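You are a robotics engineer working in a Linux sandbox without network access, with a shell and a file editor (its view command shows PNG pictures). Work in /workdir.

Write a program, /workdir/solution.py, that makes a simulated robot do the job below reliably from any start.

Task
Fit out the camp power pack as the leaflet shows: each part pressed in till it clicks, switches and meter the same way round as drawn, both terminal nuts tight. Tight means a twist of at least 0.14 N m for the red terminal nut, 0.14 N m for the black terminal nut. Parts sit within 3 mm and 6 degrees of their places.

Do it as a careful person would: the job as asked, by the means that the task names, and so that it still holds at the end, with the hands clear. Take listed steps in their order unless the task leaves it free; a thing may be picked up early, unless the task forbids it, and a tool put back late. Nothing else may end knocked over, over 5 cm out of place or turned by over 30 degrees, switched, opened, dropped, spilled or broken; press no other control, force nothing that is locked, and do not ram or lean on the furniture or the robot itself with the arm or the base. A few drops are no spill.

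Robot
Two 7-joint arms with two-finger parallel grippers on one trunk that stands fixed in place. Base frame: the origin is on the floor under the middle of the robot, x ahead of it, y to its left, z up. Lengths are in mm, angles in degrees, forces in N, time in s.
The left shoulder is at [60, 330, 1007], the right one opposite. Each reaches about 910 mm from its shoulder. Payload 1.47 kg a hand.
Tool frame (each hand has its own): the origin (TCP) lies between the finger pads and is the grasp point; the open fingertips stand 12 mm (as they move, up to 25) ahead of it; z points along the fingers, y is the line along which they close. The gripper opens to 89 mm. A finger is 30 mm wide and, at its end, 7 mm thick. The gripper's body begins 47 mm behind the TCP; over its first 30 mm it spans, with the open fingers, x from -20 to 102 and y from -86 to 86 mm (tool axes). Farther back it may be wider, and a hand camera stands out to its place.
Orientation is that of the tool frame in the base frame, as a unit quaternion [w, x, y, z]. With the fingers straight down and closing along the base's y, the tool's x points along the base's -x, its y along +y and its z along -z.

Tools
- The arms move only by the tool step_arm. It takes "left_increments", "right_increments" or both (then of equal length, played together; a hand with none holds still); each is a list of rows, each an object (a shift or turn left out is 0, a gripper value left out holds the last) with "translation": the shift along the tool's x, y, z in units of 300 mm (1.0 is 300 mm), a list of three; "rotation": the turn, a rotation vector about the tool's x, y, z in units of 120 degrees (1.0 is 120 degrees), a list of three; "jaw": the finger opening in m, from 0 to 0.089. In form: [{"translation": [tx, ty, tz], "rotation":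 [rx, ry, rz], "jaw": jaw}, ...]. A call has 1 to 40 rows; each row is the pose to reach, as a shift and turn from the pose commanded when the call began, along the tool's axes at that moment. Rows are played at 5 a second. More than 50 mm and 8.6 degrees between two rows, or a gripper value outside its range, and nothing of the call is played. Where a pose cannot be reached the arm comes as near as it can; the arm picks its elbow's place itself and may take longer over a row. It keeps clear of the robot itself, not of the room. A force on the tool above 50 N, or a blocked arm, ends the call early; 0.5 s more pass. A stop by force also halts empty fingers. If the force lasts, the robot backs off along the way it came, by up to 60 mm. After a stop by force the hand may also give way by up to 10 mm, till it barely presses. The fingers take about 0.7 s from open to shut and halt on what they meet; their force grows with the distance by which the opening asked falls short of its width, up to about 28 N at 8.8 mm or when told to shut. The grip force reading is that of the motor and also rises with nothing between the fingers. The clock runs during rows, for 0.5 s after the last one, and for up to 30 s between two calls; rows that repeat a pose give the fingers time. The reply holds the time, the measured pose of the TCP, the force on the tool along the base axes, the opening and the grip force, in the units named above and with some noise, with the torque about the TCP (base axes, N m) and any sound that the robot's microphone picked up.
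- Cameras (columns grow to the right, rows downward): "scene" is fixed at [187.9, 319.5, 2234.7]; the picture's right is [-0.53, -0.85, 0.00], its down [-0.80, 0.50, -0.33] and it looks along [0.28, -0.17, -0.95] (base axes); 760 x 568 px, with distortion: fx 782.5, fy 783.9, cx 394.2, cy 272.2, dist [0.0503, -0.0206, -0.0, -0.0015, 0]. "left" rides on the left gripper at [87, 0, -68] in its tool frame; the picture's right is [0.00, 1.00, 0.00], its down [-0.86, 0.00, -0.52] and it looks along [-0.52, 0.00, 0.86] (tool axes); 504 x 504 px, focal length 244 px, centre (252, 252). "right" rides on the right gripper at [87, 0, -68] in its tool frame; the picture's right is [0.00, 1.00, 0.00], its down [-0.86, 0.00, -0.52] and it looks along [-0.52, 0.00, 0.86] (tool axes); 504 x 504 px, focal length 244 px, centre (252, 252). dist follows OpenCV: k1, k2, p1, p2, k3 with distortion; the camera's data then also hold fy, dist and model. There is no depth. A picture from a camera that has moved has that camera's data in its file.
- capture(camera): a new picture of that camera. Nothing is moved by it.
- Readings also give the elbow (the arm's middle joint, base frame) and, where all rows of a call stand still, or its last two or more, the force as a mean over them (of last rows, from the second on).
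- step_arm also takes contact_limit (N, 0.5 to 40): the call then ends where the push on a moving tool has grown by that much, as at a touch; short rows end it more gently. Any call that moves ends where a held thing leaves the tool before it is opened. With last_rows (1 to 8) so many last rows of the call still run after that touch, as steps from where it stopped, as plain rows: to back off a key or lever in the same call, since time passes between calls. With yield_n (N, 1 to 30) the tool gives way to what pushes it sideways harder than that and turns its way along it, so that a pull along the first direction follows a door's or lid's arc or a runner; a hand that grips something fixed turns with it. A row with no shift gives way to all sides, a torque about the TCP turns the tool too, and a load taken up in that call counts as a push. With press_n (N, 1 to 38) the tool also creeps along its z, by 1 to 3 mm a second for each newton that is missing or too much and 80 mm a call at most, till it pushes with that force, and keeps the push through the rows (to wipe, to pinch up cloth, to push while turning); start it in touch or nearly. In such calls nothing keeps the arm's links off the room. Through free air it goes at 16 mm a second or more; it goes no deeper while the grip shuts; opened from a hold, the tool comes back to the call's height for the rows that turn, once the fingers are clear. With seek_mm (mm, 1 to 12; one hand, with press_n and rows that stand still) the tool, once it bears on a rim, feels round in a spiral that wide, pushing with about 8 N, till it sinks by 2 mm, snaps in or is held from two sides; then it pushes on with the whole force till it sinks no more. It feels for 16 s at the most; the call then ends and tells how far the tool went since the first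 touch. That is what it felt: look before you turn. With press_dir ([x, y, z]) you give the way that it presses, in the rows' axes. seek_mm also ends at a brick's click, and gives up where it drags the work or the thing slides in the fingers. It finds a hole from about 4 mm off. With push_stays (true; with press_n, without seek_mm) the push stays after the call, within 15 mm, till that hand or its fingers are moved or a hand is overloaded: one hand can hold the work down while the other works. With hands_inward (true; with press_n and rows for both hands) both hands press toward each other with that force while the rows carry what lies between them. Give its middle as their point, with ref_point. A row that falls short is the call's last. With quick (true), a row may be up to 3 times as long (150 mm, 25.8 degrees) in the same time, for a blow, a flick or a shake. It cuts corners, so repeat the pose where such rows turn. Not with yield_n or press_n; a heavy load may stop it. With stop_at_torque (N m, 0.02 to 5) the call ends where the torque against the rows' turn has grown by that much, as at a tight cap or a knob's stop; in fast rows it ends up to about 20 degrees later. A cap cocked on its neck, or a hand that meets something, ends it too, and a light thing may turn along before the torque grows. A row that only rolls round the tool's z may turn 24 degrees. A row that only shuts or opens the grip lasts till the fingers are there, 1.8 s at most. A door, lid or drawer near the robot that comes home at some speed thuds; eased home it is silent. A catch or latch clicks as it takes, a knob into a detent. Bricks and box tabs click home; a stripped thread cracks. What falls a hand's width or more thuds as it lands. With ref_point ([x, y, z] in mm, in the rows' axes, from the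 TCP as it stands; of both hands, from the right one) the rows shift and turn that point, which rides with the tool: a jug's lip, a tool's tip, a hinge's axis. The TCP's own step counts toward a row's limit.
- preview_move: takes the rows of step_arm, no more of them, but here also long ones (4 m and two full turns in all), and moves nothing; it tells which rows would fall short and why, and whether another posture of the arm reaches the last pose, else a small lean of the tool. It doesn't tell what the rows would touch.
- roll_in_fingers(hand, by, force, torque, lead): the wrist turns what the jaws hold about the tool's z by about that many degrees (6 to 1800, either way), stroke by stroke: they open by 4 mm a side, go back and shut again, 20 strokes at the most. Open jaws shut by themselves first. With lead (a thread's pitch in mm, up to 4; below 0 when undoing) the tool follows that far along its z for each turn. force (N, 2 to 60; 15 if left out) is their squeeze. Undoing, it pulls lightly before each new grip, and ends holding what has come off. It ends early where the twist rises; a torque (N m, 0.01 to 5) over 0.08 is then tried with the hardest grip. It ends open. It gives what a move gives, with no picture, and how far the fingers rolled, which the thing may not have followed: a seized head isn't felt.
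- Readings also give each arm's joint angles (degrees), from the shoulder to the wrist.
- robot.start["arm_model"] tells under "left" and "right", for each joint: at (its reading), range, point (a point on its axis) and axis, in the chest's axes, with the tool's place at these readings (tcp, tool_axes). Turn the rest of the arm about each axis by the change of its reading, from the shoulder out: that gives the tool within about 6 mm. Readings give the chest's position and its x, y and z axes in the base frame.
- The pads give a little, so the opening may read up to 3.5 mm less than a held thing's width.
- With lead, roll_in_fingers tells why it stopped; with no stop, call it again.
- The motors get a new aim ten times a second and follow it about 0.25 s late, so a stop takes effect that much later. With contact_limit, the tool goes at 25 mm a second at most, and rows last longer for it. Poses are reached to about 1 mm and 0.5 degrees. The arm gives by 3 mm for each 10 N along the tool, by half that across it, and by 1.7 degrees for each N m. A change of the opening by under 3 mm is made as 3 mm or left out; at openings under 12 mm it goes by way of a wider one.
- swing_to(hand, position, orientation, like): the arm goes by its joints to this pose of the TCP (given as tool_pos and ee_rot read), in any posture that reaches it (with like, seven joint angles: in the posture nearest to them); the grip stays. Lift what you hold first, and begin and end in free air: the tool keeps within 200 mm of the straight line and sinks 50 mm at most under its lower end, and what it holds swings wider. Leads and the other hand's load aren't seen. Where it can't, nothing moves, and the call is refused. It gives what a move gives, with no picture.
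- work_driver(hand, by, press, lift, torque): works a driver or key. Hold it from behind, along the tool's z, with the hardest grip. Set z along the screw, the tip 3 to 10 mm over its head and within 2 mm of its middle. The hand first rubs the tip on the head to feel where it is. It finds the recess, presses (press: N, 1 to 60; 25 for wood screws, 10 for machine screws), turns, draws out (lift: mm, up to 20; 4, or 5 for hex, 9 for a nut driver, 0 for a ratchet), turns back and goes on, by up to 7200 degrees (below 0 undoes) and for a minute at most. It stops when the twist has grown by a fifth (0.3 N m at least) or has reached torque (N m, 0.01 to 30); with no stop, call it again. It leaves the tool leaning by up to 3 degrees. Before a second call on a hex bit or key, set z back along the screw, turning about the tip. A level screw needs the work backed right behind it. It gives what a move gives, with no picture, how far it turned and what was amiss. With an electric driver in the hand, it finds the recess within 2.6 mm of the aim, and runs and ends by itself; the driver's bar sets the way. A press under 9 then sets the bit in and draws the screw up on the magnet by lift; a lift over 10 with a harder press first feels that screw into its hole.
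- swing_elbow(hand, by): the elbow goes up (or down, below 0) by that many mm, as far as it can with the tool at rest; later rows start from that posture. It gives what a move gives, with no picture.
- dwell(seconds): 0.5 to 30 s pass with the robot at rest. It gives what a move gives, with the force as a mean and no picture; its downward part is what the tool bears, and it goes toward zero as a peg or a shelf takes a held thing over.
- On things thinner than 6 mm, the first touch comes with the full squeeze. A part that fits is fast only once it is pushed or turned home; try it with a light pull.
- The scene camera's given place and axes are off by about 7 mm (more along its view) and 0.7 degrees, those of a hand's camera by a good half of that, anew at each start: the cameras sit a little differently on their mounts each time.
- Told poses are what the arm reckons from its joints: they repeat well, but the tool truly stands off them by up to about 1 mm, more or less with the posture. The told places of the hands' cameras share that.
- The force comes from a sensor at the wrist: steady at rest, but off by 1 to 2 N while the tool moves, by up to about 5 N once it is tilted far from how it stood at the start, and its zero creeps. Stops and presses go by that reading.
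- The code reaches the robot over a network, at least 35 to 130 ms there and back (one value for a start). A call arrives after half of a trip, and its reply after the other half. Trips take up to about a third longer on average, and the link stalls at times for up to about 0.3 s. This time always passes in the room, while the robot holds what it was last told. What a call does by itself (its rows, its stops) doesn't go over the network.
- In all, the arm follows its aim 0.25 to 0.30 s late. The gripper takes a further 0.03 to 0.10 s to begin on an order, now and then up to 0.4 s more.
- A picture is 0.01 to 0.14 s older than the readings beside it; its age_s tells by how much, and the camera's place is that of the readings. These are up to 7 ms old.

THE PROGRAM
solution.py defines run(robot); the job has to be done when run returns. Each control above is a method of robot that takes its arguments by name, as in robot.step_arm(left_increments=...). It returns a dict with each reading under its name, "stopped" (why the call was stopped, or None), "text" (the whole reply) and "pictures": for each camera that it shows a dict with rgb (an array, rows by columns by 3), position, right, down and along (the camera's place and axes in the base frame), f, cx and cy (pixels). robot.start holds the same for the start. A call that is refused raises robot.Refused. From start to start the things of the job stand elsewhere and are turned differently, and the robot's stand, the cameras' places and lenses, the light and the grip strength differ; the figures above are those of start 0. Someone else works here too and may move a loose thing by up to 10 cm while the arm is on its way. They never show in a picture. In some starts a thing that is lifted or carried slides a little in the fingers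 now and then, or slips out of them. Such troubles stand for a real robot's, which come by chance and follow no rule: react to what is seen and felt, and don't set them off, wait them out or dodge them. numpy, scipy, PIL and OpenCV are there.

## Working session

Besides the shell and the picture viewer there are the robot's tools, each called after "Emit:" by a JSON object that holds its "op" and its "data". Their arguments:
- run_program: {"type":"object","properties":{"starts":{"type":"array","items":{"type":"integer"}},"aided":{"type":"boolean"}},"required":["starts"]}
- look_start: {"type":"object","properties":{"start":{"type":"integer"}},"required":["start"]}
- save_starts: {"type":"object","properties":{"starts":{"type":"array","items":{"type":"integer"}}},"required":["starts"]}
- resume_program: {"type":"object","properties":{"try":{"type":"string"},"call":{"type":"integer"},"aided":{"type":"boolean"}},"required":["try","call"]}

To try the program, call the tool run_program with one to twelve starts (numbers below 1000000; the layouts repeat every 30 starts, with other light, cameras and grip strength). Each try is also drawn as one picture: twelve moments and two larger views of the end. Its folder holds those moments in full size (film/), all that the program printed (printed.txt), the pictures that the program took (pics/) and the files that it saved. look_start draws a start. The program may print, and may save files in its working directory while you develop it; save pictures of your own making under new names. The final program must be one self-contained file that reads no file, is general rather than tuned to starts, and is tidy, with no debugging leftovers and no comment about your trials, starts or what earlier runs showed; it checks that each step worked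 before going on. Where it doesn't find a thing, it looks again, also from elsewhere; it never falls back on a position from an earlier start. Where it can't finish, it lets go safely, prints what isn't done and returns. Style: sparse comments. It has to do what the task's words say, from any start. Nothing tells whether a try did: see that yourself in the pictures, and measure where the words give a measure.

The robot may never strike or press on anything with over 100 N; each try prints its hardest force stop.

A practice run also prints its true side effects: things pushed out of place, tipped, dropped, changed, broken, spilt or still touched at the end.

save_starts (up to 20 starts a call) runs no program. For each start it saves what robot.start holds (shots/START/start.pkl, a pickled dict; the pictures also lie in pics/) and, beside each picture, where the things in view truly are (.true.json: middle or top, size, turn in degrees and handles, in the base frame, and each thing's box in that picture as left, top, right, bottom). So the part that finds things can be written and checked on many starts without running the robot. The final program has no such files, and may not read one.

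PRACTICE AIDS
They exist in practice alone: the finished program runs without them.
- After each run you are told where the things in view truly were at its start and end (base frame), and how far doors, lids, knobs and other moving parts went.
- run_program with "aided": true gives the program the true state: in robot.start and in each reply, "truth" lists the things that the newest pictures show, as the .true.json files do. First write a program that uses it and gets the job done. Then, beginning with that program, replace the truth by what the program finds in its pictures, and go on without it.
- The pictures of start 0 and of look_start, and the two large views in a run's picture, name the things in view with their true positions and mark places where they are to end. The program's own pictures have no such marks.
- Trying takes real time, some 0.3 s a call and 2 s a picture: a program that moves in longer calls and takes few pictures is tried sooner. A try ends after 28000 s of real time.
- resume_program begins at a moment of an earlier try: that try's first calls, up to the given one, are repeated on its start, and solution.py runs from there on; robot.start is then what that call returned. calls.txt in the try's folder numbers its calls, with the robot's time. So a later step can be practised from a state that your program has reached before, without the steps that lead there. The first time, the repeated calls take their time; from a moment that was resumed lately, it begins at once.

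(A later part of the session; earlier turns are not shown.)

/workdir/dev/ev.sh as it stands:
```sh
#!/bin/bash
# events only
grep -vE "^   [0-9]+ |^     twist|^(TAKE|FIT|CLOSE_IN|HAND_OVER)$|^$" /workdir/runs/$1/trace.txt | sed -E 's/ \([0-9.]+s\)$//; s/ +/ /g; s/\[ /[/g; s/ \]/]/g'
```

Emit:
{"op": "run_program", "data": {"starts": [37,38,39,40,41,42,43,44,45,46], "aided": true}}

```text
start 37: the program ran to its end; ended at 4132 s after 2301 calls; force stops 2, the hardest at 50 N; side effects: pack fuse5 on the floor; picture: runs/030_start37/film.png
truly, at the start (base frame, mm): yellow blade fuse middle [647.0, 355.0, 744.0], turned -11.0 degrees; yellow blade fuse middle [384.0, 502.0, 744.0], turned 180.0 degrees; green blade fuse middle [522.0, 495.0, 744.0], turned -76.0 degrees; orange blade fuse middle [408.0, 192.0, 744.0], turned 67.0 degrees; red blade fuse middle [704.0, 259.0, 744.0], turned -96.0 degrees; blue blade fuse middle [365.0, 277.0, 744.0], turned -138.0 degrees; blue switch module middle [601.0, 263.0, 751.0], turned 72.0 degrees; yellow switch module middle [515.0, 432.0, 751.0], turned 17.0 degrees; green switch module middle [682.0, 519.0, 751.0], turned 146.0 degrees; red switch module middle [535.0, 585.0, 751.0], turned 150.0 degrees; lighter outlet middle [524.0, -477.0, 754.0], turned -8.0 degrees; lighter outlet middle [484.0, -163.0, 754.0], turned 24.0 degrees; usb outlet middle [703.0, -176.0, 754.0], turned -43.0 degrees; volt meter middle [494.0, -355.0, 754.0], turned 118.0 degrees; grey relay middle [609.0, -231.0, 754.0], turned 175.0 degrees; grey relay middle [404.0, -199.0, 754.0], turned 32.0 degrees
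truly, at the end (base frame, mm): yellow blade fuse middle [493.0, 149.0, 824.0], turned 90.0 degrees; yellow blade fuse middle [493.0, 180.0, 824.0], turned -91.0 degrees; green blade fuse middle [493.0, 118.0, 824.0], turned 91.0 degrees; orange blade fuse middle [493.0, 87.0, 824.0], turned -89.0 degrees; red blade fuse middle [228.0, 201.0, 4.0], turned 124.0 degrees; blue blade fuse middle [493.0, 25.0, 824.0], turned 92.0 degrees; blue switch module middle [561.0, 180.0, 823.0], turned -90.0 degrees; yellow switch module middle [561.0, 135.0, 823.0], turned -90.0 degrees; green switch module middle [561.0, 90.0, 823.0], turned -89.0 degrees; red switch module middle [561.0, 45.0, 823.0], turned -90.0 degrees; lighter outlet middle [623.0, 130.0, 823.0], turned -170.0 degrees; lighter outlet middle [623.0, 180.0, 823.0], turned 110.0 degrees; usb outlet middle [623.0, 80.0, 823.0], turned 90.0 degrees; volt meter middle [623.0, 30.0, 823.0], turned -90.0 degrees; grey relay middle [561.0, -10.0, 832.0], turned -90.0 degrees; grey relay middle [561.0, -65.0, 832.0], turned -179.0 degrees
faults {5: 'seat', 18: 'face', 16: 'face', 10: 'face', 3: 'up', 12: 'click'}
black lighter outlet: the black lighter outlet slipped out of the fingers
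white volt meter: the white volt meter slipped out of the fingers
white volt meter: the fingers met something on their way to the white volt meter
grey relay: the grey relay slipped out of the fingers
yellow fuse: the yellow fuse is not home
red fuse: the red fuse slipped out of the fingers
GAVE UP red fuse Lost('the red fuse is not to be seen')
clear cover: the clear cover slipped out of the fingers
clear cover: the clear cover does not go into its place
clear cover: the clear cover does not go into its place
clear cover: the clear cover does not go into its place
clear cover: the clear cover does not go into its place
clear cover: the clear cover does not go into its place
clear cover: the clear cover is not home
clear cover: the clear cover does not go into its place
clear cover: the clear cover does not go into its place
clear cover: the clear cover does not go into its place
GAVE UP clear cover Trouble('the clear cover could not be fitted')
All parts are fitted.
real time 6621

start 38: the program ran to its end; ended at 2387 s after 1482 calls; force stops 1, the hardest at 50 N; side effects: none; picture: runs/030_start38/film.png
truly, at the start (base frame, mm): yellow blade fuse middle [425.0, 282.0, 744.0], turned -153.0 degrees; yellow blade fuse middle [279.0, 339.0, 744.0], turned -166.0 degrees; green blade fuse middle [337.0, 420.0, 744.0], turned -27.0 degrees; orange blade fuse middle [287.0, 238.0, 744.0], turned -84.0 degrees; red blade fuse middle [623.0, -11.0, 744.0], turned 172.0 degrees; blue blade fuse middle [284.0, 190.0, 744.0], turned -119.0 degrees; blue switch module middle [301.0, -37.0, 751.0], turned 130.0 degrees; yellow switch module middle [288.0, 276.0, 751.0], turned -163.0 degrees; green switch module middle [434.0, 191.0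, 751.0], turned 163.0 degrees; red switch module middle [411.0, 407.0, 751.0], turned 69.0 degrees; lighter outlet middle [574.0, -384.0, 754.0], turned -70.0 degrees; lighter outlet middle [480.0, -339.0, 754.0], turned -175.0 degrees; usb outlet middle [358.0, -478.0, 754.0], turned 32.0 degrees; volt meter middle [642.0, -313.0, 754.0], turned 145.0 degrees; grey relay middle [374.0, -317.0, 754.0], turned -18.0 degrees; grey relay middle [588.0, -523.0, 754.0], turned -63.0 degrees
truly, at the end (base frame, mm): yellow blade fuse middle [393.0, 30.0, 824.0], turned 90.0 degrees; yellow blade fuse middle [393.0, -1.0, 824.0], turned 90.0 degrees; green blade fuse middle [393.0, -32.0, 824.0], turned 90.0 degrees; orange blade fuse middle [393.0, -63.0, 824.0], turned 90.0 degrees; red blade fuse middle [393.0, -94.0, 824.0], turned 90.0 degrees; blue blade fuse middle [393.0, -125.0, 824.0], turned 90.0 degrees; blue switch module middle [461.0, 30.0, 824.0], turned -90.0 degrees; yellow switch module middle [461.0, -15.0, 823.0], turned -90.0 degrees; green switch module middle [461.0, -60.0, 823.0], turned -90.0 degrees; red switch module middle [461.0, -105.0, 823.0], turned -90.0 degrees; lighter outlet middle [523.0, 30.0, 823.0], turned -26.0 degrees; lighter outlet middle [523.0, -20.0, 823.0], turned -39.0 degrees; usb outlet middle [523.0, -70.0, 823.0], turned 90.0 degrees; volt meter middle [523.0, -120.0, 823.0], turned -90.0 degrees; grey relay middle [461.0, -215.0, 832.0], turned -180.0 degrees; grey relay middle [461.0, -160.0, 832.0], turned 180.0 degrees
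faults {6: 'seat', 7: 'face', 13: 'face', 19: 'face', 18: 'face', 17: 'click'}
red nut: the fingers did not close as expected on the red nut
blue switch: the blue switch slipped out of the fingers
yellow switch: the yellow switch slipped out of the fingers
yellow fuse: the yellow fuse slipped out of the fingers
blue fuse: the blue fuse is not home
clear cover: the clear cover slipped out of the fingers
clear cover: the clear cover slipped out of the fingers
red key: the red key slipped out of the fingers
All parts are fitted.
real time 3106

start 39: the program ran to its end; ended at 3466 s after 2207 calls; force stops 1, the hardest at 394 N; side effects: none; picture: runs/030_start39/film.png
truly, at the start (base frame, mm): yellow blade fuse middle [609.0, 175.0, 744.0], turned -6.0 degrees; yellow blade fuse middle [695.0, 405.0, 744.0], turned 157.0 degrees; green blade fuse middle [455.0, -45.0, 744.0], turned -106.0 degrees; orange blade fuse middle [633.0, 249.0, 744.0], turned -68.0 degrees; red blade fuse middle [698.0, 474.0, 744.0], turned -27.0 degrees; blue blade fuse middle [453.0, 77.0, 744.0], turned -26.0 degrees; blue switch module middle [472.0, 453.0, 751.0], turned 157.0 degrees; yellow switch module middle [434.0, 296.0, 751.0], turned -20.0 degrees; green switch module middle [625.0, 309.0, 751.0], turned -141.0 degrees; red switch module middle [578.0, 251.0, 751.0], turned -97.0 degrees; lighter outlet middle [753.0, -103.0, 754.0], turned -64.0 degrees; lighter outlet middle [438.0, -131.0, 754.0], turned -68.0 degrees; usb outlet middle [579.0, -558.0, 754.0], turned -103.0 degrees; volt meter middle [740.0, -436.0, 754.0], turned 27.0 degrees; grey relay middle [657.0, -301.0, 754.0], turned 82.0 degrees; grey relay middle [452.0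, -196.0, 754.0], turned 145.0 degrees
truly, at the end (base frame, mm): yellow blade fuse middle [544.0, 80.0, 824.0], turned -90.0 degrees; yellow blade fuse middle [544.0, 49.0, 824.0], turned -90.0 degrees; green blade fuse middle [544.0, 18.0, 824.0], turned -90.0 degrees; orange blade fuse middle [544.0, -13.0, 824.0], turned 90.0 degrees; red blade fuse middle [544.0, -44.0, 824.0], turned 90.0 degrees; blue blade fuse middle [544.0, -75.0, 824.0], turned -90.0 degrees; blue switch module middle [612.0, 80.0, 824.0], turned -90.0 degrees; yellow switch module middle [612.0, 35.0, 824.0], turned -90.0 degrees; green switch module middle [612.0, -10.0, 823.0], turned -91.0 degrees; red switch module middle [612.0, -55.0, 824.0], turned -90.0 degrees; lighter outlet middle [674.0, 30.0, 823.0], turned 28.0 degrees; lighter outlet middle [674.0, 80.0, 823.0], turned -82.0 degrees; usb outlet middle [674.0, -20.0, 823.0], turned -90.0 degrees; volt meter middle [674.0, -70.0, 823.0], turned -90.0 degrees; grey relay middle [611.0, -165.0, 832.0], turned -90.0 degrees; grey relay middle [611.0, -110.0, 832.0], turned 89.0 degrees
faults {16: 'seat', 11: 'face', 12: 'face', 9: 'face', 15: 'up', 19: 'click'}
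black nut: the black nut slipped out of the fingers
blue switch: the left arm stopped short
red switch: the red switch slipped out of the fingers
grey relay: the grey relay slipped out of the fingers
yellow fuse: the yellow fuse slipped out of the fingers
yellow fuse: the fingers met something on their way to the yellow fuse
yellow fuse: the yellow fuse slipped out of the fingers
yellow fuse: the right arm stopped short
yellow fuse: the fingers met something on their way to the yellow fuse
green fuse: the green fuse slipped out of the fingers
orange fuse: the orange fuse slipped out of the fingers
red fuse: the red fuse slipped out of the fingers
red key: the red key is not home
All parts are fitted.
real time 4397

start 40: the program ran to its end; ended at 2664 s after 1620 calls; force stops 1, the hardest at 50 N; side effects: none; picture: runs/030_start40/film.png
truly, at the start (base frame, mm): yellow blade fuse middle [419.0, 238.0, 744.0], turned 148.0 degrees; yellow blade fuse middle [683.0, 183.0, 744.0], turned 119.0 degrees; green blade fuse middle [466.0, -54.0, 744.0], turned -98.0 degrees; orange blade fuse middle [514.0, 423.0, 744.0], turned -128.0 degrees; red blade fuse middle [452.0, -118.0, 744.0], turned 66.0 degrees; blue blade fuse middle [814.0, 89.0, 744.0], turned 165.0 degrees; blue switch module middle [571.0, 295.0, 751.0], turned -169.0 degrees; yellow switch module middle [621.0, 353.0, 751.0], turned -139.0 degrees; green switch module middle [573.0, 477.0, 751.0], turned 15.0 degrees; red switch module middle [432.0, 308.0, 751.0], turned 41.0 degrees; lighter outlet middle [742.0, -527.0, 754.0], turned -112.0 degrees; lighter outlet middle [486.0, -370.0, 754.0], turned 105.0 degrees; usb outlet middle [448.0, -278.0, 754.0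], turned 7.0 degrees; volt meter middle [610.0, -306.0, 754.0], turned -107.0 degrees; grey relay middle [749.0, -232.0, 754.0], turned -167.0 degrees; grey relay middle [722.0, -296.0, 754.0], turned -163.0 degrees
truly, at the end (base frame, mm): yellow blade fuse middle [543.0, 80.0, 824.0], turned -90.0 degrees; yellow blade fuse middle [543.0, 49.0, 824.0], turned 91.0 degrees; green blade fuse middle [543.0, 18.0, 824.0], turned 89.0 degrees; orange blade fuse middle [543.0, -13.0, 824.0], turned 89.0 degrees; red blade fuse middle [543.0, -44.0, 824.0], turned -91.0 degrees; blue blade fuse middle [543.0, -75.0, 824.0], turned 90.0 degrees; blue switch module middle [611.0, 80.0, 823.0], turned -90.0 degrees; yellow switch module middle [611.0, 35.0, 823.0], turned -90.0 degrees; green switch module middle [611.0, -10.0, 823.0], turned -90.0 degrees; red switch module middle [611.0, -55.0, 823.0], turned -90.0 degrees; lighter outlet middle [673.0, 80.0, 823.0], turned -80.0 degrees; lighter outlet middle [673.0, 30.0, 823.0], turned -3.0 degrees; usb outlet middle [673.0, -20.0, 823.0], turned -90.0 degrees; volt meter middle [673.0, -70.0, 823.0], turned -90.0 degrees; grey relay middle [611.0, -165.0, 832.0], turned 89.0 degrees; grey relay middle [611.0, -110.0, 832.0], turned 179.0 degrees
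faults {3: 'seat', 11: 'face', 6: 'face', 0: 'face', 17: 'up', 16: 'click'}
red nut: the red nut slipped out of the fingers
black lighter outlet: the black lighter outlet slipped out of the fingers
blue switch: the blue switch slipped out of the fingers
blue switch: there is no way to hand over the blue switch
blue switch: out of reach
red switch: the red switch slid in the fingers
right hand: the red switch slipped out of the fingers
red switch: there is no way to hand over the red switch
grey relay: the grey relay slipped out of the fingers
red fuse: the red fuse is not home
blue fuse: the blue fuse slipped out of the fingers
All parts are fitted.
real time 3576

start 41: the program ran to its end; ended at 4519 s after 2777 calls; force stops 1, the hardest at 50 N; side effects: none; picture: runs/030_start41/film.png
truly, at the start (base frame, mm): yellow blade fuse middle [435.0, 224.0, 744.0], turned -169.0 degrees; yellow blade fuse middle [557.0, 139.0, 744.0], turned 136.0 degrees; green blade fuse middle [723.0, 348.0, 744.0], turned 6.0 degrees; orange blade fuse middle [707.0, 454.0, 744.0], turned -120.0 degrees; red blade fuse middle [584.0, 259.0, 744.0], turned -39.0 degrees; blue blade fuse middle [496.0, 431.0, 744.0], turned 164.0 degrees; blue switch module middle [469.0, 104.0, 751.0], turned -19.0 degrees; yellow switch module middle [559.0, 343.0, 751.0], turned -160.0 degrees; green switch module middle [693.0, 173.0, 751.0], turned 107.0 degrees; red switch module middle [615.0, 164.0, 751.0], turned 79.0 degrees; lighter outlet middle [701.0, -250.0, 754.0], turned -114.0 degrees; lighter outlet middle [490.0, -263.0, 754.0], turned 0.0 degrees; usb outlet middle [618.0, -268.0, 754.0], turned -83.0 degrees; volt meter middle [430.0, 6.0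, 754.0], turned -178.0 degrees; grey relay middle [464.0, -316.0, 754.0], turned -168.0 degrees; grey relay middle [761.0, -411.0, 754.0], turned 164.0 degrees
truly, at the end (base frame, mm): yellow blade fuse middle [543.0, 80.0, 824.0], turned -90.0 degrees; yellow blade fuse middle [543.0, 49.0, 824.0], turned 90.0 degrees; green blade fuse middle [543.0, 18.0, 824.0], turned 90.0 degrees; orange blade fuse middle [543.0, -13.0, 824.0], turned -90.0 degrees; red blade fuse middle [543.0, -44.0, 824.0], turned 90.0 degrees; blue blade fuse middle [543.0, -75.0, 824.0], turned 90.0 degrees; blue switch module middle [611.0, 80.0, 823.0], turned -90.0 degrees; yellow switch module middle [611.0, 35.0, 824.0], turned -90.0 degrees; green switch module middle [611.0, -10.0, 823.0], turned -90.0 degrees; red switch module middle [611.0, -55.0, 824.0], turned -90.0 degrees; lighter outlet middle [673.0, 30.0, 823.0], turned -121.0 degrees; lighter outlet middle [673.0, 80.0, 823.0], turned 74.0 degrees; usb outlet middle [673.0, -20.0, 823.0], turned 90.0 degrees; volt meter middle [673.0, -70.0, 823.0], turned -90.0 degrees; grey relay middle [611.0, -110.0, 832.0], turned 180.0 degrees; grey relay middle [611.0, -165.0, 832.0], turned -90.0 degrees
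faults {16: 'seat', 11: 'face', 12: 'face', 9: 'face', 15: 'up', 19: 'click'}
blue switch: the blue switch slipped out of the fingers
red switch: the red switch slipped out of the fingers
red switch: the red switch is not where it seemed to be
red switch: the red switch slipped out of the fingers
grey relay: the grey relay slid in the fingers
grey relay: the grey relay slipped out of the fingers
yellow fuse: the yellow fuse slipped out of the fingers
yellow fuse: the yellow fuse does not come off the pack
orange fuse: the orange fuse slipped out of the fingers
red fuse: the red fuse slipped out of the fingers
red key: the red key is not home
red key: the red key slid in the fingers
All parts are fitted.
real time 5382

start 42: the program ran to its end; ended at 2802 s after 1644 calls; force stops 1, the hardest at 50 N; side effects: none; picture: runs/030_start42/film.png
truly, at the start (base frame, mm): yellow blade fuse middle [428.0, 471.0, 744.0], turned -85.0 degrees; yellow blade fuse middle [445.0, 412.0, 744.0], turned 171.0 degrees; green blade fuse middle [430.0, 103.0, 744.0], turned -72.0 degrees; orange blade fuse middle [484.0, 236.0, 744.0], turned -90.0 degrees; red blade fuse middle [763.0, 495.0, 744.0], turned 7.0 degrees; blue blade fuse middle [504.0, 534.0, 744.0], turned 160.0 degrees; blue switch module middle [787.0, 16.0, 751.0], turned 164.0 degrees; yellow switch module middle [748.0, 121.0, 751.0], turned 170.0 degrees; green switch module middle [571.0, 584.0, 751.0], turned -1.0 degrees; red switch module middle [611.0, 297.0, 751.0], turned 66.0 degrees; lighter outlet middle [627.0, -232.0, 754.0], turned -126.0 degrees; lighter outlet middle [452.0, -269.0, 754.0], turned 67.0 degrees; usb outlet middle [486.0, -406.0, 754.0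], turned -16.0 degrees; volt meter middle [441.0, -135.0, 754.0], turned 158.0 degrees; grey relay middle [716.0, -178.0, 754.0], turned 159.0 degrees; grey relay middle [737.0, -95.0, 754.0], turned -92.0 degrees
truly, at the end (base frame, mm): yellow blade fuse middle [543.0, 149.0, 824.0], turned 90.0 degrees; yellow blade fuse middle [543.0, 180.0, 824.0], turned 89.0 degrees; green blade fuse middle [543.0, 118.0, 824.0], turned -90.0 degrees; orange blade fuse middle [543.0, 87.0, 824.0], turned 89.0 degrees; red blade fuse middle [543.0, 56.0, 824.0], turned 90.0 degrees; blue blade fuse middle [543.0, 25.0, 824.0], turned 89.0 degrees; blue switch module middle [611.0, 180.0, 823.0], turned -90.0 degrees; yellow switch module middle [611.0, 135.0, 824.0], turned -90.0 degrees; green switch module middle [611.0, 90.0, 823.0], turned -90.0 degrees; red switch module middle [611.0, 45.0, 824.0], turned -91.0 degrees; lighter outlet middle [673.0, 130.0, 823.0], turned -107.0 degrees; lighter outlet middle [673.0, 180.0, 823.0], turned 92.0 degrees; usb outlet middle [673.0, 80.0, 823.0], turned 90.0 degrees; volt meter middle [673.0, 30.0, 823.0], turned -90.0 degrees; grey relay middle [611.0, -10.0, 832.0], turned 179.0 degrees; grey relay middle [611.0, -65.0, 832.0], turned -90.0 degrees
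faults {13: 'seat', 17: 'face', 4: 'face', 10: 'face', 9: 'up', 8: 'click'}
black lighter outlet: the fingers did not close as expected on the black lighter outlet
blue USB outlet: the blue USB outlet slipped out of the fingers
blue USB outlet: there is no way to hand over the blue USB outlet
green switch: the green switch is not home
red switch: the red switch slipped out of the fingers
grey relay: the grey relay slipped out of the fingers
yellow fuse: the yellow fuse slipped out of the fingers
blue fuse: the blue fuse slipped out of the fingers
All parts are fitted.
real time 3749

start 43: the program ran to its end; ended at 3354 s after 2111 calls; force stops 1, the hardest at 50 N; side effects: pack cover on the floor; picture: runs/030_start43/film.png
truly, at the start (base frame, mm): yellow blade fuse middle [682.0, 462.0, 744.0], turned -72.0 degrees; yellow blade fuse middle [553.0, 214.0, 744.0], turned -82.0 degrees; green blade fuse middle [710.0, 549.0, 744.0], turned -43.0 degrees; orange blade fuse middle [562.0, 564.0, 744.0], turned 3.0 degrees; red blade fuse middle [505.0, 305.0, 744.0], turned -9.0 degrees; blue blade fuse middle [560.0, 144.0, 744.0], turned 110.0 degrees; blue switch module middle [859.0, 62.0, 751.0], turned -27.0 degrees; yellow switch module middle [525.0, 406.0, 751.0], turned -54.0 degrees; green switch module middle [674.0, 303.0, 751.0], turned 140.0 degrees; red switch module middle [542.0, 325.0, 751.0], turned -18.0 degrees; lighter outlet middle [511.0, -138.0, 754.0], turned -167.0 degrees; lighter outlet middle [750.0, -181.0, 754.0], turned 104.0 degrees; usb outlet middle [570.0, -430.0, 754.0], turned -102.0 degrees; volt meter middle [579.0, -169.0, 754.0], turned 3.0 degrees; grey relay middle [609.0, -242.0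, 754.0], turned 110.0 degrees; grey relay middle [856.0, -32.0, 754.0], turned -145.0 degrees
truly, at the end (base frame, mm): yellow blade fuse middle [643.0, 180.0, 824.0], turned 90.0 degrees; yellow blade fuse middle [643.0, 149.0, 824.0], turned -90.0 degrees; green blade fuse middle [643.0, 118.0, 824.0], turned -90.0 degrees; orange blade fuse middle [643.0, 87.0, 824.0], turned 90.0 degrees; red blade fuse middle [643.0, 56.0, 824.0], turned 90.0 degrees; blue blade fuse middle [643.0, 25.0, 824.0], turned 90.0 degrees; blue switch module middle [711.0, 180.0, 824.0], turned -90.0 degrees; yellow switch module middle [711.0, 135.0, 823.0], turned -90.0 degrees; green switch module middle [711.0, 90.0, 823.0], turned -90.0 degrees; red switch module middle [711.0, 45.0, 824.0], turned -90.0 degrees; lighter outlet middle [773.0, 180.0, 823.0], turned -135.0 degrees; lighter outlet middle [773.0, 130.0, 823.0], turned 166.0 degrees; usb outlet middle [773.0, 80.0, 823.0], turned -90.0 degrees; volt meter middle [773.0, 30.0, 823.0], turned -90.0 degrees; grey relay middle [711.0, -10.0, 832.0], turned -90.0 degrees; grey relay middle [711.0, -65.0, 832.0], turned -91.0 degrees
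faults {12: 'seat', 2: 'face', 18: 'face', 14: 'face', 6: 'up', 11: 'click'}
black lighter outlet: the black lighter outlet slipped out of the fingers
black lighter outlet: the black lighter outlet slipped out of the fingers
blue switch: the fingers met something on their way to the blue switch
blue switch: the blue switch slipped out of the fingers
yellow switch: the yellow switch cannot be fitted the way it is held
grey relay: the grey relay is not home
yellow fuse: the yellow fuse slipped out of the fingers
green fuse: the green fuse slipped out of the fingers
clear cover: the clear cover slipped out of the fingers
GAVE UP clear cover Lost('the clear cover is not to be seen')
All parts are fitted.
real time 4217

start 44: the program ran to its end; ended at 2748 s after 1679 calls; force stops 0; side effects: pack fuse3 on the floor; picture: runs/030_start44/film.png
truly, at the start (base frame, mm): yellow blade fuse middle [560.0, 94.0, 744.0], turned -91.0 degrees; yellow blade fuse middle [268.0, 349.0, 744.0], turned -150.0 degrees; green blade fuse middle [314.0, -24.0, 744.0], turned 26.0 degrees; orange blade fuse middle [376.0, 377.0, 744.0], turned 116.0 degrees; red blade fuse middle [550.0, 289.0, 744.0], turned -86.0 degrees; blue blade fuse middle [303.0, 77.0, 744.0], turned 92.0 degrees; blue switch module middle [259.0, 174.0, 751.0], turned -5.0 degrees; yellow switch module middle [486.0, 359.0, 751.0], turned -149.0 degrees; green switch module middle [636.0, -24.0, 751.0], turned 87.0 degrees; red switch module middle [594.0, 172.0, 751.0], turned 138.0 degrees; lighter outlet middle [308.0, -256.0, 754.0], turned -121.0 degrees; lighter outlet middle [617.0, -118.0, 754.0], turned 91.0 degrees; usb outlet middle [286.0, -441.0, 754.0], turned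 -28.0 degrees; volt meter middle [304.0, -188.0, 754.0], turned 57.0 degrees; grey relay middle [400.0, -488.0, 754.0], turned 23.0 degrees; grey relay middle [592.0, -403.0, 754.0], turned 21.0 degrees
truly, at the end (base frame, mm): yellow blade fuse middle [393.0, -1.0, 824.0], turned 90.0 degrees; yellow blade fuse middle [393.0, 30.0, 824.0], turned -90.0 degrees; green blade fuse middle [204.0, -473.0, 4.0], turned -170.0 degrees; orange blade fuse middle [393.0, -63.0, 824.0], turned 90.0 degrees; red blade fuse middle [393.0, -94.0, 824.0], turned 90.0 degrees; blue blade fuse middle [393.0, -125.0, 824.0], turned -90.0 degrees; blue switch module middle [461.0, 30.0, 824.0], turned -89.0 degrees; yellow switch module middle [461.0, -15.0, 823.0], turned -90.0 degrees; green switch module middle [461.0, -60.0, 823.0], turned -90.0 degrees; red switch module middle [461.0, -105.0, 823.0], turned -90.0 degrees; lighter outlet middle [523.0, -20.0, 823.0], turned -93.0 degrees; lighter outlet middle [523.0, 30.0, 823.0], turned 109.0 degrees; usb outlet middle [523.0, -70.0, 823.0], turned 90.0 degrees; volt meter middle [523.0, -120.0, 823.0], turned -90.0 degrees; grey relay middle [461.0, -215.0, 832.0], turned 180.0 degrees; grey relay middle [461.0, -160.0, 832.0], turned -180.0 degrees
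faults {10: 'seat', 14: 'face', 19: 'face', 12: 'face', 17: 'up', 4: 'click'}
blue USB outlet: the blue USB outlet is not home
blue switch: the blue switch slid in the fingers
grey relay: the grey relay slipped out of the fingers
yellow fuse: the yellow fuse slipped out of the fingers
green fuse: the green fuse slipped out of the fingers
GAVE UP green fuse Lost('the green fuse is not to be seen')
blue fuse: the blue fuse slipped out of the fingers
blue fuse: the left arm stopped short
blue fuse: the fingers met something on their way to the blue fuse
red key: the red key slipped out of the fingers
All parts are fitted.
real time 3535

start 45: the program ran to its end; ended at 4089 s after 2439 calls; force stops 0; side effects: none; picture: runs/030_start45/film.png
truly, at the start (base frame, mm): yellow blade fuse middle [538.0, 72.0, 744.0], turned -27.0 degrees; yellow blade fuse middle [872.0, 337.0, 744.0], turned -113.0 degrees; green blade fuse middle [863.0, 72.0, 744.0], turned -111.0 degrees; orange blade fuse middle [803.0, 590.0, 744.0], turned 79.0 degrees; red blade fuse middle [558.0, 202.0, 744.0], turned 42.0 degrees; blue blade fuse middle [648.0, 289.0, 744.0], turned 111.0 degrees; blue switch module middle [597.0, 537.0, 751.0], turned 45.0 degrees; yellow switch module middle [665.0, 469.0, 751.0], turned -173.0 degrees; green switch module middle [536.0, 273.0, 751.0], turned 100.0 degrees; red switch module middle [834.0, 425.0, 751.0], turned 53.0 degrees; lighter outlet middle [629.0, -184.0, 754.0], turned -126.0 degrees; lighter outlet middle [541.0, -95.0, 754.0], turned 128.0 degrees; usb outlet middle [576.0, -336.0, 754.0], turned -99.0 degrees; volt meter middle [532.0, 13.0, 754.0], turned -88.0 degrees; grey relay middle [635.0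, -468.0, 754.0], turned -14.0 degrees; grey relay middle [725.0, -161.0, 754.0], turned 115.0 degrees
truly, at the end (base frame, mm): yellow blade fuse middle [643.0, 149.0, 824.0], turned -90.0 degrees; yellow blade fuse middle [643.0, 180.0, 824.0], turned 90.0 degrees; green blade fuse middle [643.0, 118.0, 824.0], turned 89.0 degrees; orange blade fuse middle [643.0, 87.0, 824.0], turned -90.0 degrees; red blade fuse middle [643.0, 56.0, 824.0], turned -91.0 degrees; blue blade fuse middle [643.0, 25.0, 824.0], turned 89.0 degrees; blue switch module middle [711.0, 180.0, 823.0], turned -90.0 degrees; yellow switch module middle [711.0, 135.0, 823.0], turned -90.0 degrees; green switch module middle [711.0, 90.0, 823.0], turned -90.0 degrees; red switch module middle [711.0, 45.0, 823.0], turned -90.0 degrees; lighter outlet middle [773.0, 130.0, 823.0], turned -103.0 degrees; lighter outlet middle [773.0, 180.0, 823.0], turned 109.0 degrees; usb outlet middle [773.0, 80.0, 823.0], turned -90.0 degrees; volt meter middle [773.0, 30.0, 823.0], turned -90.0 degrees; grey relay middle [711.0, -10.0, 832.0], turned -90.0 degrees; grey relay middle [711.0, -65.0, 832.0], turned -90.0 degrees
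faults {7: 'seat', 19: 'face', 8: 'face', 15: 'face', 14: 'up', 12: 'click', 18: 'face'}
red nut: the red nut slipped out of the fingers
red nut: the red nut is not home
blue USB outlet: the blue USB outlet slid in the fingers
yellow switch: the yellow switch slipped out of the fingers
yellow switch: the yellow switch slid in the fingers
green switch: the green switch slipped out of the fingers
grey relay: the grey relay slipped out of the fingers
yellow fuse: the yellow fuse is not home
yellow fuse: the yellow fuse slipped out of the fingers
yellow fuse: the clear cover slipped out of the fingers
green fuse: the clear cover slipped out of the fingers
green fuse: the green fuse slipped out of the fingers
orange fuse: the orange fuse slipped out of the fingers
blue fuse: the blue fuse slid in the fingers
right hand: the spot on the table is taken
clear cover: the clear cover slipped out of the fingers
red key: the red key slipped out of the fingers
All parts are fitted.
real time 5167

start 46: the program ran to its end; ended at 2989 s after 1692 calls; force stops 0; side effects: none; picture: runs/030_start46/film.png
truly, at the start (base frame, mm): yellow blade fuse middle [481.0, 228.0, 744.0], turned -12.0 degrees; yellow blade fuse middle [723.0, 373.0, 744.0], turned -45.0 degrees; green blade fuse middle [663.0, 360.0, 744.0], turned 92.0 degrees; orange blade fuse middle [631.0, 120.0, 744.0], turned 83.0 degrees; red blade fuse middle [495.0, 55.0, 744.0], turned 106.0 degrees; blue blade fuse middle [629.0, 211.0, 744.0], turned 156.0 degrees; blue switch module middle [584.0, 424.0, 751.0], turned -144.0 degrees; yellow switch module middle [646.0, 450.0, 751.0], turned 144.0 degrees; green switch module middle [497.0, -12.0, 751.0], turned -69.0 degrees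; red switch module middle [479.0, 117.0, 751.0], turned -90.0 degrees; lighter outlet middle [718.0, -304.0, 754.0], turned 82.0 degrees; lighter outlet middle [610.0, -523.0, 754.0], turned 151.0 degrees; usb outlet middle [619.0, -362.0, 754.0], turned 102.0 degrees; volt meter middle [742.0, -599.0, 754.0], turned 69.0 degrees; grey relay middle [721.0, -403.0, 754.0], turned -98.0 degrees; grey relay middle [663.0, -433.0, 754.0], turned 9.0 degrees
truly, at the end (base frame, mm): yellow blade fuse middle [593.0, -1.0, 825.0], turned 90.0 degrees; yellow blade fuse middle [593.0, 30.0, 824.0], turned 90.0 degrees; green blade fuse middle [593.0, -32.0, 824.0], turned 90.0 degrees; orange blade fuse middle [593.0, -63.0, 824.0], turned 89.0 degrees; red blade fuse middle [593.0, -94.0, 824.0], turned 90.0 degrees; blue blade fuse middle [593.0, -125.0, 824.0], turned 90.0 degrees; blue switch module middle [661.0, 30.0, 823.0], turned -90.0 degrees; yellow switch module middle [661.0, -15.0, 824.0], turned -90.0 degrees; green switch module middle [661.0, -60.0, 823.0], turned -89.0 degrees; red switch module middle [661.0, -105.0, 823.0], turned -91.0 degrees; lighter outlet middle [723.0, -20.0, 823.0], turned 60.0 degrees; lighter outlet middle [723.0, 30.0, 823.0], turned 135.0 degrees; usb outlet middle [723.0, -70.0, 823.0], turned 0.0 degrees; volt meter middle [723.0, -120.0, 823.0], turned -90.0 degrees; grey relay middle [661.0, -215.0, 832.0], turned 0.0 degrees; grey relay middle [661.0, -160.0, 832.0], turned -89.0 degrees
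faults {5: 'seat', 14: 'face', 18: 'face', 6: 'face', 4: 'up', 3: 'click'}
black lighter outlet: the black lighter outlet is not home
blue USB outlet: the blue USB outlet slipped out of the fingers
white volt meter: the white volt meter slipped out of the fingers
blue switch: the blue switch slipped out of the fingers
green fuse: the green fuse slipped out of the fingers
green fuse: the fingers met something on their way to the green fuse
clear cover: the clear cover slipped out of the fingers
GAVE UP clear cover Lost('the clear cover is not to be seen')
red key: the arm refused the swing
All parts are fitted.
real time 3937
```

```bash
cd /workdir; ls runs | tail -12; ls runs/030_start39; cat dev/seg.sh; bash dev/ev.sh 030_start39 | head -150
```

```text
029_start54
029_start55
030_start37
030_start38
030_start39
030_start40
030_start41
030_start42
030_start43
030_start44
030_start45
030_start46
calls.txt
film
film.png
log.pkl
pics
printed.txt
solution.py
states.pkl
trace.txt
#!/bin/bash
# seg.sh RUN STEP [from-pattern] [maxlines]
awk -v s="^STEP $2 " '$0~s{f=1;next} /^STEP/{f=0} f' /workdir/runs/$1/trace.txt | awk -v p="${3:-.}" '$0~p{f=1} f' | sed -E "s/ q=\[[^]]*\]//; s/\{'contact_limit': ([0-9.]+)\}/c\1/; s/, 'press_dir'[^]]*\]//; s/\|[0-9]+\]/]/; s/ +/ /g; s/,//g; s/\([0-9.]+s\)//; s/^ //" | head -${4:-60} | cut -c1-${5:-130}
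DISCOVER 22 
STOCK missing []
STEP 0 red nut call 64 t=91
PLAN 1.8 red nut right at [485. -467. 749.] lean 0 w28 o42 snug=True to None
CONFIRM* red nut True fit 0.78 moved [0.6 -0.6] 0.4
PACK 0.80 [0.1 0.6 0.3] [-0. -0. 0.]
LOCATE 0 [-0. 0. 0.1] [0. -0. 0.]
PRESSED False 6N h=8.0
LOW True
STEP 1 black nut call 140 t=291
PLAN 1.8 black nut right at [497. -341. 749.] lean 0 w28 o42 snug=True to None
CONFIRM* black nut True fit 0.80 moved [0.2 -0.1] 0.4
TROUBLE in fit: the black nut slipped out of the fingers
RECOVER
GATHER [('black nut', array([597., -277., 928.]))]
FIND_PACK_AGAIN
PACK 0.85 [0.5 -0.5 -0.5] [-0. -0. -0.]
PACK 0.85 [0.5 -0.5 -0.4] [-0. -0. 0.]
LOOK_AT
LOOK_AT
DISCOVER 1 ['black nut [600. -365. 754.] r1 0.77']
PLAN 6.3 black nut right at [600. -365. 754.] lean 10 w28 o42 snug=True to None
CONFIRM* black nut True fit 0.80 moved [0.3 -1.] 1.1
LOCATE 0 [-1.9 0.1 -0.2] [-0. -0.1 -0.]
LOCATE 0 [-0.1 -1.5 -0.9] [0. 0. -0.]
PACK 0.87 [-1.7 0.4 0.4] [-0. -0. 0.]
LOCATE 0 [0.3 -0. 0.1] [-0. 0. -0.]
PRESSED False 5N h=7.4
LOW True
STEP 2 black lighter outlet call 454 t=744
PLAN 1.6 black lighter outlet left at [437. -132. 755.] lean 0 w36 o50 snug=True to None
CONFIRM* black lighter outlet True fit 0.79 moved [-1.1 0.2] 1.2
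PACK 0.73 [-1.3 -0.2 1.] [-0. -0. 0.1]
LOCATE 0 [0. -0.1 0.1] [-0. 0. 0.]
PRESSED False 7N h=1.5
PRESSED True 27N h=-0.6
SEATED True True err [-0. 0.1 -1.6] [-0. -0.5 -0.4] F=27
STEP 3 black lighter outlet call 482 t=780
PLAN 2.9 black lighter outlet right at [752. -104. 755.] lean 12 w36 o50 snug=True to None
CONFIRM* black lighter outlet True fit 0.76 moved [-0. -0.4] 0.6
PACK 0.77 [0.1 1. 0.8] [-0. -0. 0.]
LOCATE 0 [-0.5 -0. 0.1] [-0. 0.1 -0.]
PRESSED False 6N h=1.4
PRESSED True 22N h=-1.0
SEATED True True err [0.6 -0.2 -1.7] [0. 0. -0.] F=22
STEP 4 blue USB outlet call 510 t=819
PLAN 1.8 blue USB outlet right at [578. -559. 755.] lean 6 w36 o50 snug=True to None
CONFIRM* blue USB outlet True fit 0.77 moved [-0.3 0.1] 2.4
PACK 0.74 [0.5 1.1 1.] [-0. 0. 0.]
LOCATE 0 [0.3 0.5 -0.] [0.1 0.2 0.]
MARKS -1.5
PRESSED False 7N h=1.9
MARKS 0.0
PRESSED True 22N h=0.6
SEATED True True err [0. 0.4 -0.4] [-0. 0.3 -0.4] F=22
STEP 5 white volt meter call 541 t=860
PLAN 1.9 white volt meter right at [739. -437. 755.] lean 6 w36 o50 snug=True to None
CONFIRM* white volt meter True fit 0.80 moved [0.8 -0.3] 0.4
PACK 0.76 [0.3 0.7 0.6] [-0. 0. -0.]
LOCATE 0 [1.7 0.4 0.4] [0.1 -0. 0.]
MARKS 0.0
PRESSED False 8N h=1.8
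MARKS 0.5
PRESSED True 20N h=0.7
SEATED True True err [-0.4 0.4 0.1] [0. 0.2 0.7] F=20
STEP 6 blue switch call 571 t=900
PLAN 2.9 blue switch left at [472. 454. 751.] lean 0 w26 o40 snug=True to None
CONFIRM* blue switch True fit 0.74 moved [-1.7 0.6] 0.9
TROUBLE in hand_over: the left arm stopped short
RECOVER
PULL_OUT True
SET_ASIDE
LAY_DOWN
LOCATE 0 [1.5 0.2 0.2] [0. 0.7 0.1]
CONFIRM* blue switch True fit 0.74 moved [-1.9 0.5] 0.2
PLAN 3.3 blue switch right at [443. -114. 751.] lean 0 w26 o40 snug=True to None
CONFIRM* blue switch True fit 0.77 moved [-0.7 -1.1] 0.1
LOCATE 0 [-1.6 0. -0.3] [-0.1 0.2 0.2]
LOCATE 0 [0.9 -0.6 -1.6] [0.1 0.2 0.]
PACK 0.73 [-0. 0.6 0.5] [0. -0. 0.]
LOCATE 0 [1.1 -0.6 0.4] [-0.1 0.2 -0.]
PRESSED False 7N h=11.3
SEEK True
PRESSED False 7N h=5.4
PRESSED True 16N h=0.0
SEATED True True err [-0. -0.6 -0.4] [-0.3 -0.4 -0.1] F=16
STEP 7 yellow switch call 643 t=1007
PLAN 5.4 yellow switch left at [434. 297. 751.] lean 0 w32 o46 snug=True to [523. 500. 749.]
CONFIRM* yellow switch True fit 0.78 moved [-0.7 -0.2] 0.2
LAY_DOWN
LOCATE 0 [0.9 -0.4 0.2] [-0. -0.1 -0.1]
CONFIRM* yellow switch True fit 0.84 moved [-0.1 0.5] 0.1
PLAN 2.7 yellow switch left at [512. 495. 751.] lean 0 w26 o40 snug=True to None
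CONFIRM* yellow switch True fit 0.79 moved [-0.5 -0.2] 0.3
LOCATE 0 [0.3 -0.1 -0.1] [0. 0. -0.1]
LOCATE 0 [0.4 -0.3 1.] [0. 0.1 -0.1]
REFUSED swing_to it found no way there; nothing moved
PACK 0.76 [0.2 0.8 0.7] [-0. -0. -0.]
LOCATE 0 [-0.3 -0.3 0.4] [-0. 0. -0.]
PRESSED False 6N h=12.1
SEEK True
PRESSED False 8N h=6.6
PRESSED True 13N h=1.5
SEATED True True err [-1.2 0. 0.8] [0.4 0.1 -0.3] F=13
STEP 8 green switch call 705 t=1096
PLAN 3.1 green switch left at [624. 309. 751.] lean 0 w26 o33 snug=True to None
CONFIRM* green switch True fit 0.76 moved [-1. -0.6] 0.1
LOCATE 0 [1.7 0.8 0.1] [0. 0.1 0.4]
LOCATE 0 [-0.1 0.9 1.1] [-0.1 0.1 0.]
PACK 0.76 [0.2 0.9 0.5] [-0. 0. -0.]
LOCATE 0 [-0.2 -0.2 0.1] [-0. 0.2 -0.1]
PRESSED False 2N h=11.8
SEEK True
PRESSED False 7N h=6.0
PRESSED True 18N h=0.2
SEATED True True err [-0.8 -0.1 -0.3] [0.6 0. -0.1] F=18
STEP 9 red switch call 756 t=1170
PLAN 2.8 red switch left at [577. 252. 751.] lean 0 w26 o40 snug=True to None
CONFIRM* red switch True fit 0.78 moved [0.2 -0.8] 1.0
LOCATE 0 [-0.1 0.4 0.2] [0. 0.2 0.2]
LOCATE 0 [-1. 0.7 2.9] [-0. -0.1 -0.]
PACK 0.77 [0. 1.1 0.3] [-0. 0. -0.1]
LOCATE 0 [-1.8 -0.2 -0.2] [-0. 0.1 -0.]
FAULT face [-28. -44. 105.]
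TROUBLE in fit: the red switch slipped out of the fingers
RECOVER
GATHER [('red switch', array([560., -24., 929.]))]
FIND_PACK_AGAIN
PACK 0.81 [0.2 0.3 0.2] [-0. -0. -0.1]
PACK 0.81 [0.2 0.3 0.4] [0. 0. -0.1]
LOOK_AT
LOOK_AT
SEARCH red switch
DISCOVER 12 
STOCK missing [('switch', 'red')]
LOOK_AT
DISCOVER 1 ['red switch [529. -71. 840.] r5 0.39']
PLAN 8.8 red switch right at [529. -71. 840.] lean 6 w24 o38 snug=True to [541. -307. 770.]
CONFIRM* red switch False fit 0.39 moved [0. 0.] 0.0
LOOK_AT
CONFIRM* red switch True fit 0.32 moved [2.8 0.2] 5.7
PLAN 7.7 red switch right at [531. -72. 843.] lean 9 w24 o38 snug=True to [541. -307. 770.]
CONFIRM* red switch False fit 0.32 moved [0. 0.] 0.0
LOOK_AT
CONFIRM* red switch True fit 0.32 moved [0.1 -0.2] 0.4
PULL_OUT True
LAY_DOWN
LOCATE 0 [0.7 -0. 0.2] [0. -0. -0.]
CONFIRM* red switch True fit 0.60 moved [0.2 -27.6] 179.0
PLAN 2.8 red switch right at [542. -320. 751.] lean 0 w26 o40 snug=True to None
```

```bash
cd /workdir; cat runs/030_start39/printed.txt | tail -8; grep -n "STOP\|stop" runs/030_start39/trace.txt | head -20; bash dev/seg.sh 030_start39 6 . 60 190
```

```text
yellow fuse: the right arm stopped short
yellow fuse: the fingers met something on their way to the yellow fuse
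green fuse: the green fuse slipped out of the fingers
orange fuse: the orange fuse slipped out of the fingers
red fuse: the red fuse slipped out of the fingers
red key: the red key is not home
All parts are fitted.
real time 4397
75:   85 [155|263]  r {'stop_at_torque': 0.12} p=[674.3, -124.8, 866.0] f=[3.1, 3.3, 1.6] o=26.7/27.2 q=[44, 47, -40, 75, 31, 69, 152]  
81:   90 [171|282]  r {'stop_at_torque': 0.12} p=[675.2, -124.7, 863.4] f=[2.6, 2.6, 1.6] o=27.6/27.8 q=[43, 47, -38, 75, 30, 68, 153]  
87:   95 [185|301]  r {'stop_at_torque': 0.12} p=[673.6, -125.2, 864.6] f=[2.3, 2.1, 1.8] o=27.9/27.9 q=[44, 46, -39, 76, 30, 67, 152]  
93:   100 [200|321]  r {'stop_at_torque': 0.12} p=[674.7, -124.7, 863.9] f=[1.7, 2.3, 1.9] o=26.7/27.4 q=[43, 47, -38, 75, 30, 68, 153]  
99:   105 [214|340]  r {'stop_at_torque': 0.12} p=[673.6, -125.3, 862.4] f=[1.7, 2.0, 3.1] o=27.6/28.0 q=[44, 47, -39, 75, 30, 68, 152]  
105:   110 [228|358]  r {'stop_at_torque': 0.12} p=[673.9, -125.3, 862.0] f=[2.5, 2.9, 1.7] o=27.9/27.9 q=[44, 47, -39, 75, 31, 68, 152]  
111:   115 [243|379]  r {'stop_at_torque': 0.12} p=[674.0, -125.2, 860.7] f=[-0.4, 1.9, 2.8] o=26.7/28.4 q=[44, 48, -40, 74, 31, 69, 152]  
117:   120 [257|402]  r {'stop_at_torque': 0.12} p=[673.8, -125.2, 860.8] f=[2.1, 1.8, 3.3] o=27.6/27.9 q=[44, 48, -40, 75, 32, 68, 152]  
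123:   125 [271|422]  r {'stop_at_torque': 0.12} p=[673.9, -125.1, 859.7] f=[1.5, 1.2, 1.2] o=27.9/27.6 q=[43, 47, -38, 75, 30, 68, 139] stopped in row 30 (right hand): the torque grew by the amount asked; the commanded pose is now the measured one 
161:   150 [305|457] swing r  p=[597.1, -270.1, 926.2] f=[-1.0, 3.2, -0.8] o=16.1/0.1 q=[4, 16, 2, 104, -1, 61, -39] stopped (right hand): the held thing left the tool; the commanded pose is now the measured one heard: thud
232:   210 [406|574]  l {'stop_at_torque': 0.12} p=[673.5, -184.2, 870.3] f=[1.7, 0.8, 2.0] o=26.7/27.9 q=[32, 64, 16, 43, -6, 52, -22]  
238:   215 [413|582]  l {'stop_at_torque': 0.12} p=[673.7, -184.5, 870.3] f=[1.9, 0.3, 2.6] o=27.3/28.4 q=[32, 64, 16, 43, -6, 51, -22]  
244:   220 [420|589]  l {'stop_at_torque': 0.12} p=[673.6, -184.5, 870.2] f=[2.4, 1.1, 1.9] o=27.9/28.1 q=[32, 64, 16, 43, -6, 51, -22]  
250:   225 [427|598]  l {'stop_at_torque': 0.12} p=[673.3, -183.8, 870.1] f=[2.3, -0.4, 2.7] o=27.6/27.9 q=[31, 64, 16, 44, -6, 51, -22]  
256:   230 [434|607]  l {'stop_at_torque': 0.12} p=[673.7, -184.5, 869.9] f=[0.0, 0.6, 3.9] o=26.7/28.2 q=[32, 65, 16, 42, -6, 52, -22]  
262:   235 [441|616]  l {'stop_at_torque': 0.12} p=[672.8, -182.9, 866.8] f=[3.4, -0.3, 1.9] o=27.3/27.6 q=[31, 64, 16, 44, -6, 51, -22]  
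268:   240 [448|625]  l {'stop_at_torque': 0.12} p=[673.4, -184.4, 869.7] f=[3.2, -0.9, 2.9] o=27.9/28.0 q=[32, 64, 16, 44, -6, 50, -22]  
274:   245 [455|634]  l {'stop_at_torque': 0.12} p=[673.1, -183.7, 866.1] f=[-0.4, 1.9, 3.5] o=27.6/28.0 q=[32, 65, 16, 42, -6, 52, -22]  
280:   250 [463|643]  l {'stop_at_torque': 0.12} p=[673.1, -183.7, 866.3] f=[2.5, -0.2, 3.5] o=26.7/27.7 q=[32, 65, 16, 43, -5, 51, -22]  
286:   255 [470|652]  l {'stop_at_torque': 0.12} p=[673.1, -183.9, 869.0] f=[0.4, 2.2, 2.4] o=27.3/28.1 q=[32, 64, 16, 44, -5, 51, -22]  
CLOSE_IN
PLAN 2.9 blue switch left at [472. 454. 751.] lean 0 w26 o40 snug=True to None 
572 [903] swing r p=[249.9 -609.9 1059.8] f=[0.4 -0.1 0.5] o=45.0/0.1 
573 [905] l p=[249.5 609.9 1060.1] f=[-0.1 0.2 0.0] o=39.7/0.1 
574 [907] swing l p=[453.8 460.7 842.7] f=[0.2 0.1 0.3] o=39.7/0.0 
576 picture #45 left
CONFIRM* blue switch True fit 0.74 moved [-1.7 0.6] 0.9
TAKE
577 [909] l p=[451.8 462.0 811.6] f=[0.0 0.3 0.1] o=39.7/0.0 
578 [911] l c5.0 p=[452.5 462.3 767.4] f=[-0.2 0.4 -0.4] o=39.7/0.0 
579 [913] l p=[452.5 462.3 767.4] f=[0.0 0.4 -0.2] o=26.0/28.0 
580 [914] l p=[451.7 461.8 812.8] f=[0.3 0.2 -0.4] o=26.0/27.7 
HAND_OVER
581 [915] l p=[451.3 462.0 845.9] f=[0.2 0.0 -0.2] o=26.0/28.3 
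582 [917] swing l p=[633.8 101.0 855.6] f=[-1.4 3.7 0.0] o=26.0/27.6 stopped (left hand): the force on the tool passed its limit at 394 N (the readings are from after the stop); the commande
TROUBLE in hand_over: the left arm stopped short
RECOVER
583 [918] l p=[633.8 101.2 855.5] f=[-1.2 3.0 0.8] o=26.0/27.6 
584 [920] l c12.0 p=[634.5 102.8 890.7] f=[0.5 0.4 -0.1] o=26.0/28.6 
PULL_OUT True 
SET_ASIDE
LAY_DOWN
585 [922] swing l p=[465.4 -115.1 890.9] f=[0.3 0.1 0.2] o=26.0/28.0 
586 [923] l p=[465.3 -114.3 816.6] f=[0.3 0.4 -0.2] o=26.0/28.1 
588 picture #46 left
LOCATE 0 [1.5 0.2 0.2] [0. 0.7 0.1]
589 [928] l c4.0 p=[465.8 -114.6 766.7] f=[-0.1 0.9 0.5] o=26.0/28.4 TOUCH 
590 [929] l p=[465.8 -114.6 766.6] f=[0.5 0.6 -0.3] o=40.0/0.1 
591 [930] l p=[465.4 -114.2 841.2] f=[-0.2 0.0 0.4] o=40.0/0.1 
593 picture #47 left
CONFIRM* blue switch True fit 0.74 moved [-1.9 0.5] 0.2
594 [934] l p=[418.3 -62.6 1119.5] f=[0.1 0.3 -0.3] o=40.0/0.0 
595 [937] swing l p=[249.6 609.9 1119.6] f=[0.5 0.4 0.2] o=40.0/0.1 
596 [938] l p=[249.5 609.9 1060.6] f=[0.1 0.0 0.3] o=40.0/0.1 

CLOSE_IN
PLAN 3.3 blue switch right at [ 443. -114. 751.] lean 0 w26 o40 snug=True to None 
597 [940] r p=[250.0 -610.2 1059.7] f=[0.3 0.0 0.3] o=39.7/0.1 
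598 [944] swing r p=[463.0 -114.8 887.1] f=[0.8 -0.1 0.4] o=39.7/0.0 
599 [945] r p=[462.5 -112.8 842.0] f=[0.6 0.2 0.7] o=39.7/0.1 
601 picture #48 right
CONFIRM* blue switch True fit 0.77 moved [-0.7 -1.1] 0.1
TAKE
602 [947] r p=[462.0 -114.5 812.2] f=[0.5 -0.1 0.4] o=39.7/0.0 
603 [950] r c5.0 p=[462.3 -115.2 767.1] f=[0.6 0.1 0.4] o=39.7/0.1 
604 [951] r p=[462.3 -115.1 767.0] f=[0.5 -0.1 0.6] o=26.0/28.0 
605 [952] r p=[462.0 -115.4 812.2] f=[0.6 0.0 0.1] o=26.0/28.4 
HAND_OVER
606 [954] r p=[462.1 -115.7 905.3] f=[0.0 0.2 0.1] o=26.0/27.9 
607 [956] swing r p=[524.5 264.3 905.1] f=[0.5 0.3 -0.5] o=26.0/27.4 
608 [957] r p=[525.8 262.6 846.3] f=[0.5 -0.1 0.0] o=26.0/27.3 
609 [958] l p=[250.0 609.8 1060.6] f=[0.3 0.2 0.1] o=44.0/0.0 
610 [960] swing l p=[524.8 355.7 926.2] f=[1.0 0.5 -0.1] o=44.0/0.1 
612 picture #49 right
614 picture #50 left
LOCATE 0 [-1.6 0. -0.3] [-0.1 0.2 0.2]
LOCATE 0 [ 0.9 -0.6 -1.6] [0.1 0.2 0. ]
615 [964] l p=[525.5 333.9 906.2] f=[1.3 0.8 0.1] o=44.0/0.0 
616 [966] l c5.0 p=[525.3 305.5 869.7] f=[1.0 0.9 -0.6] o=44.0/0.2 
617 [967] l p=[525.7 305.6 870.0] f=[2.4 1.1 -0.2] o=31.9/27.5 
```

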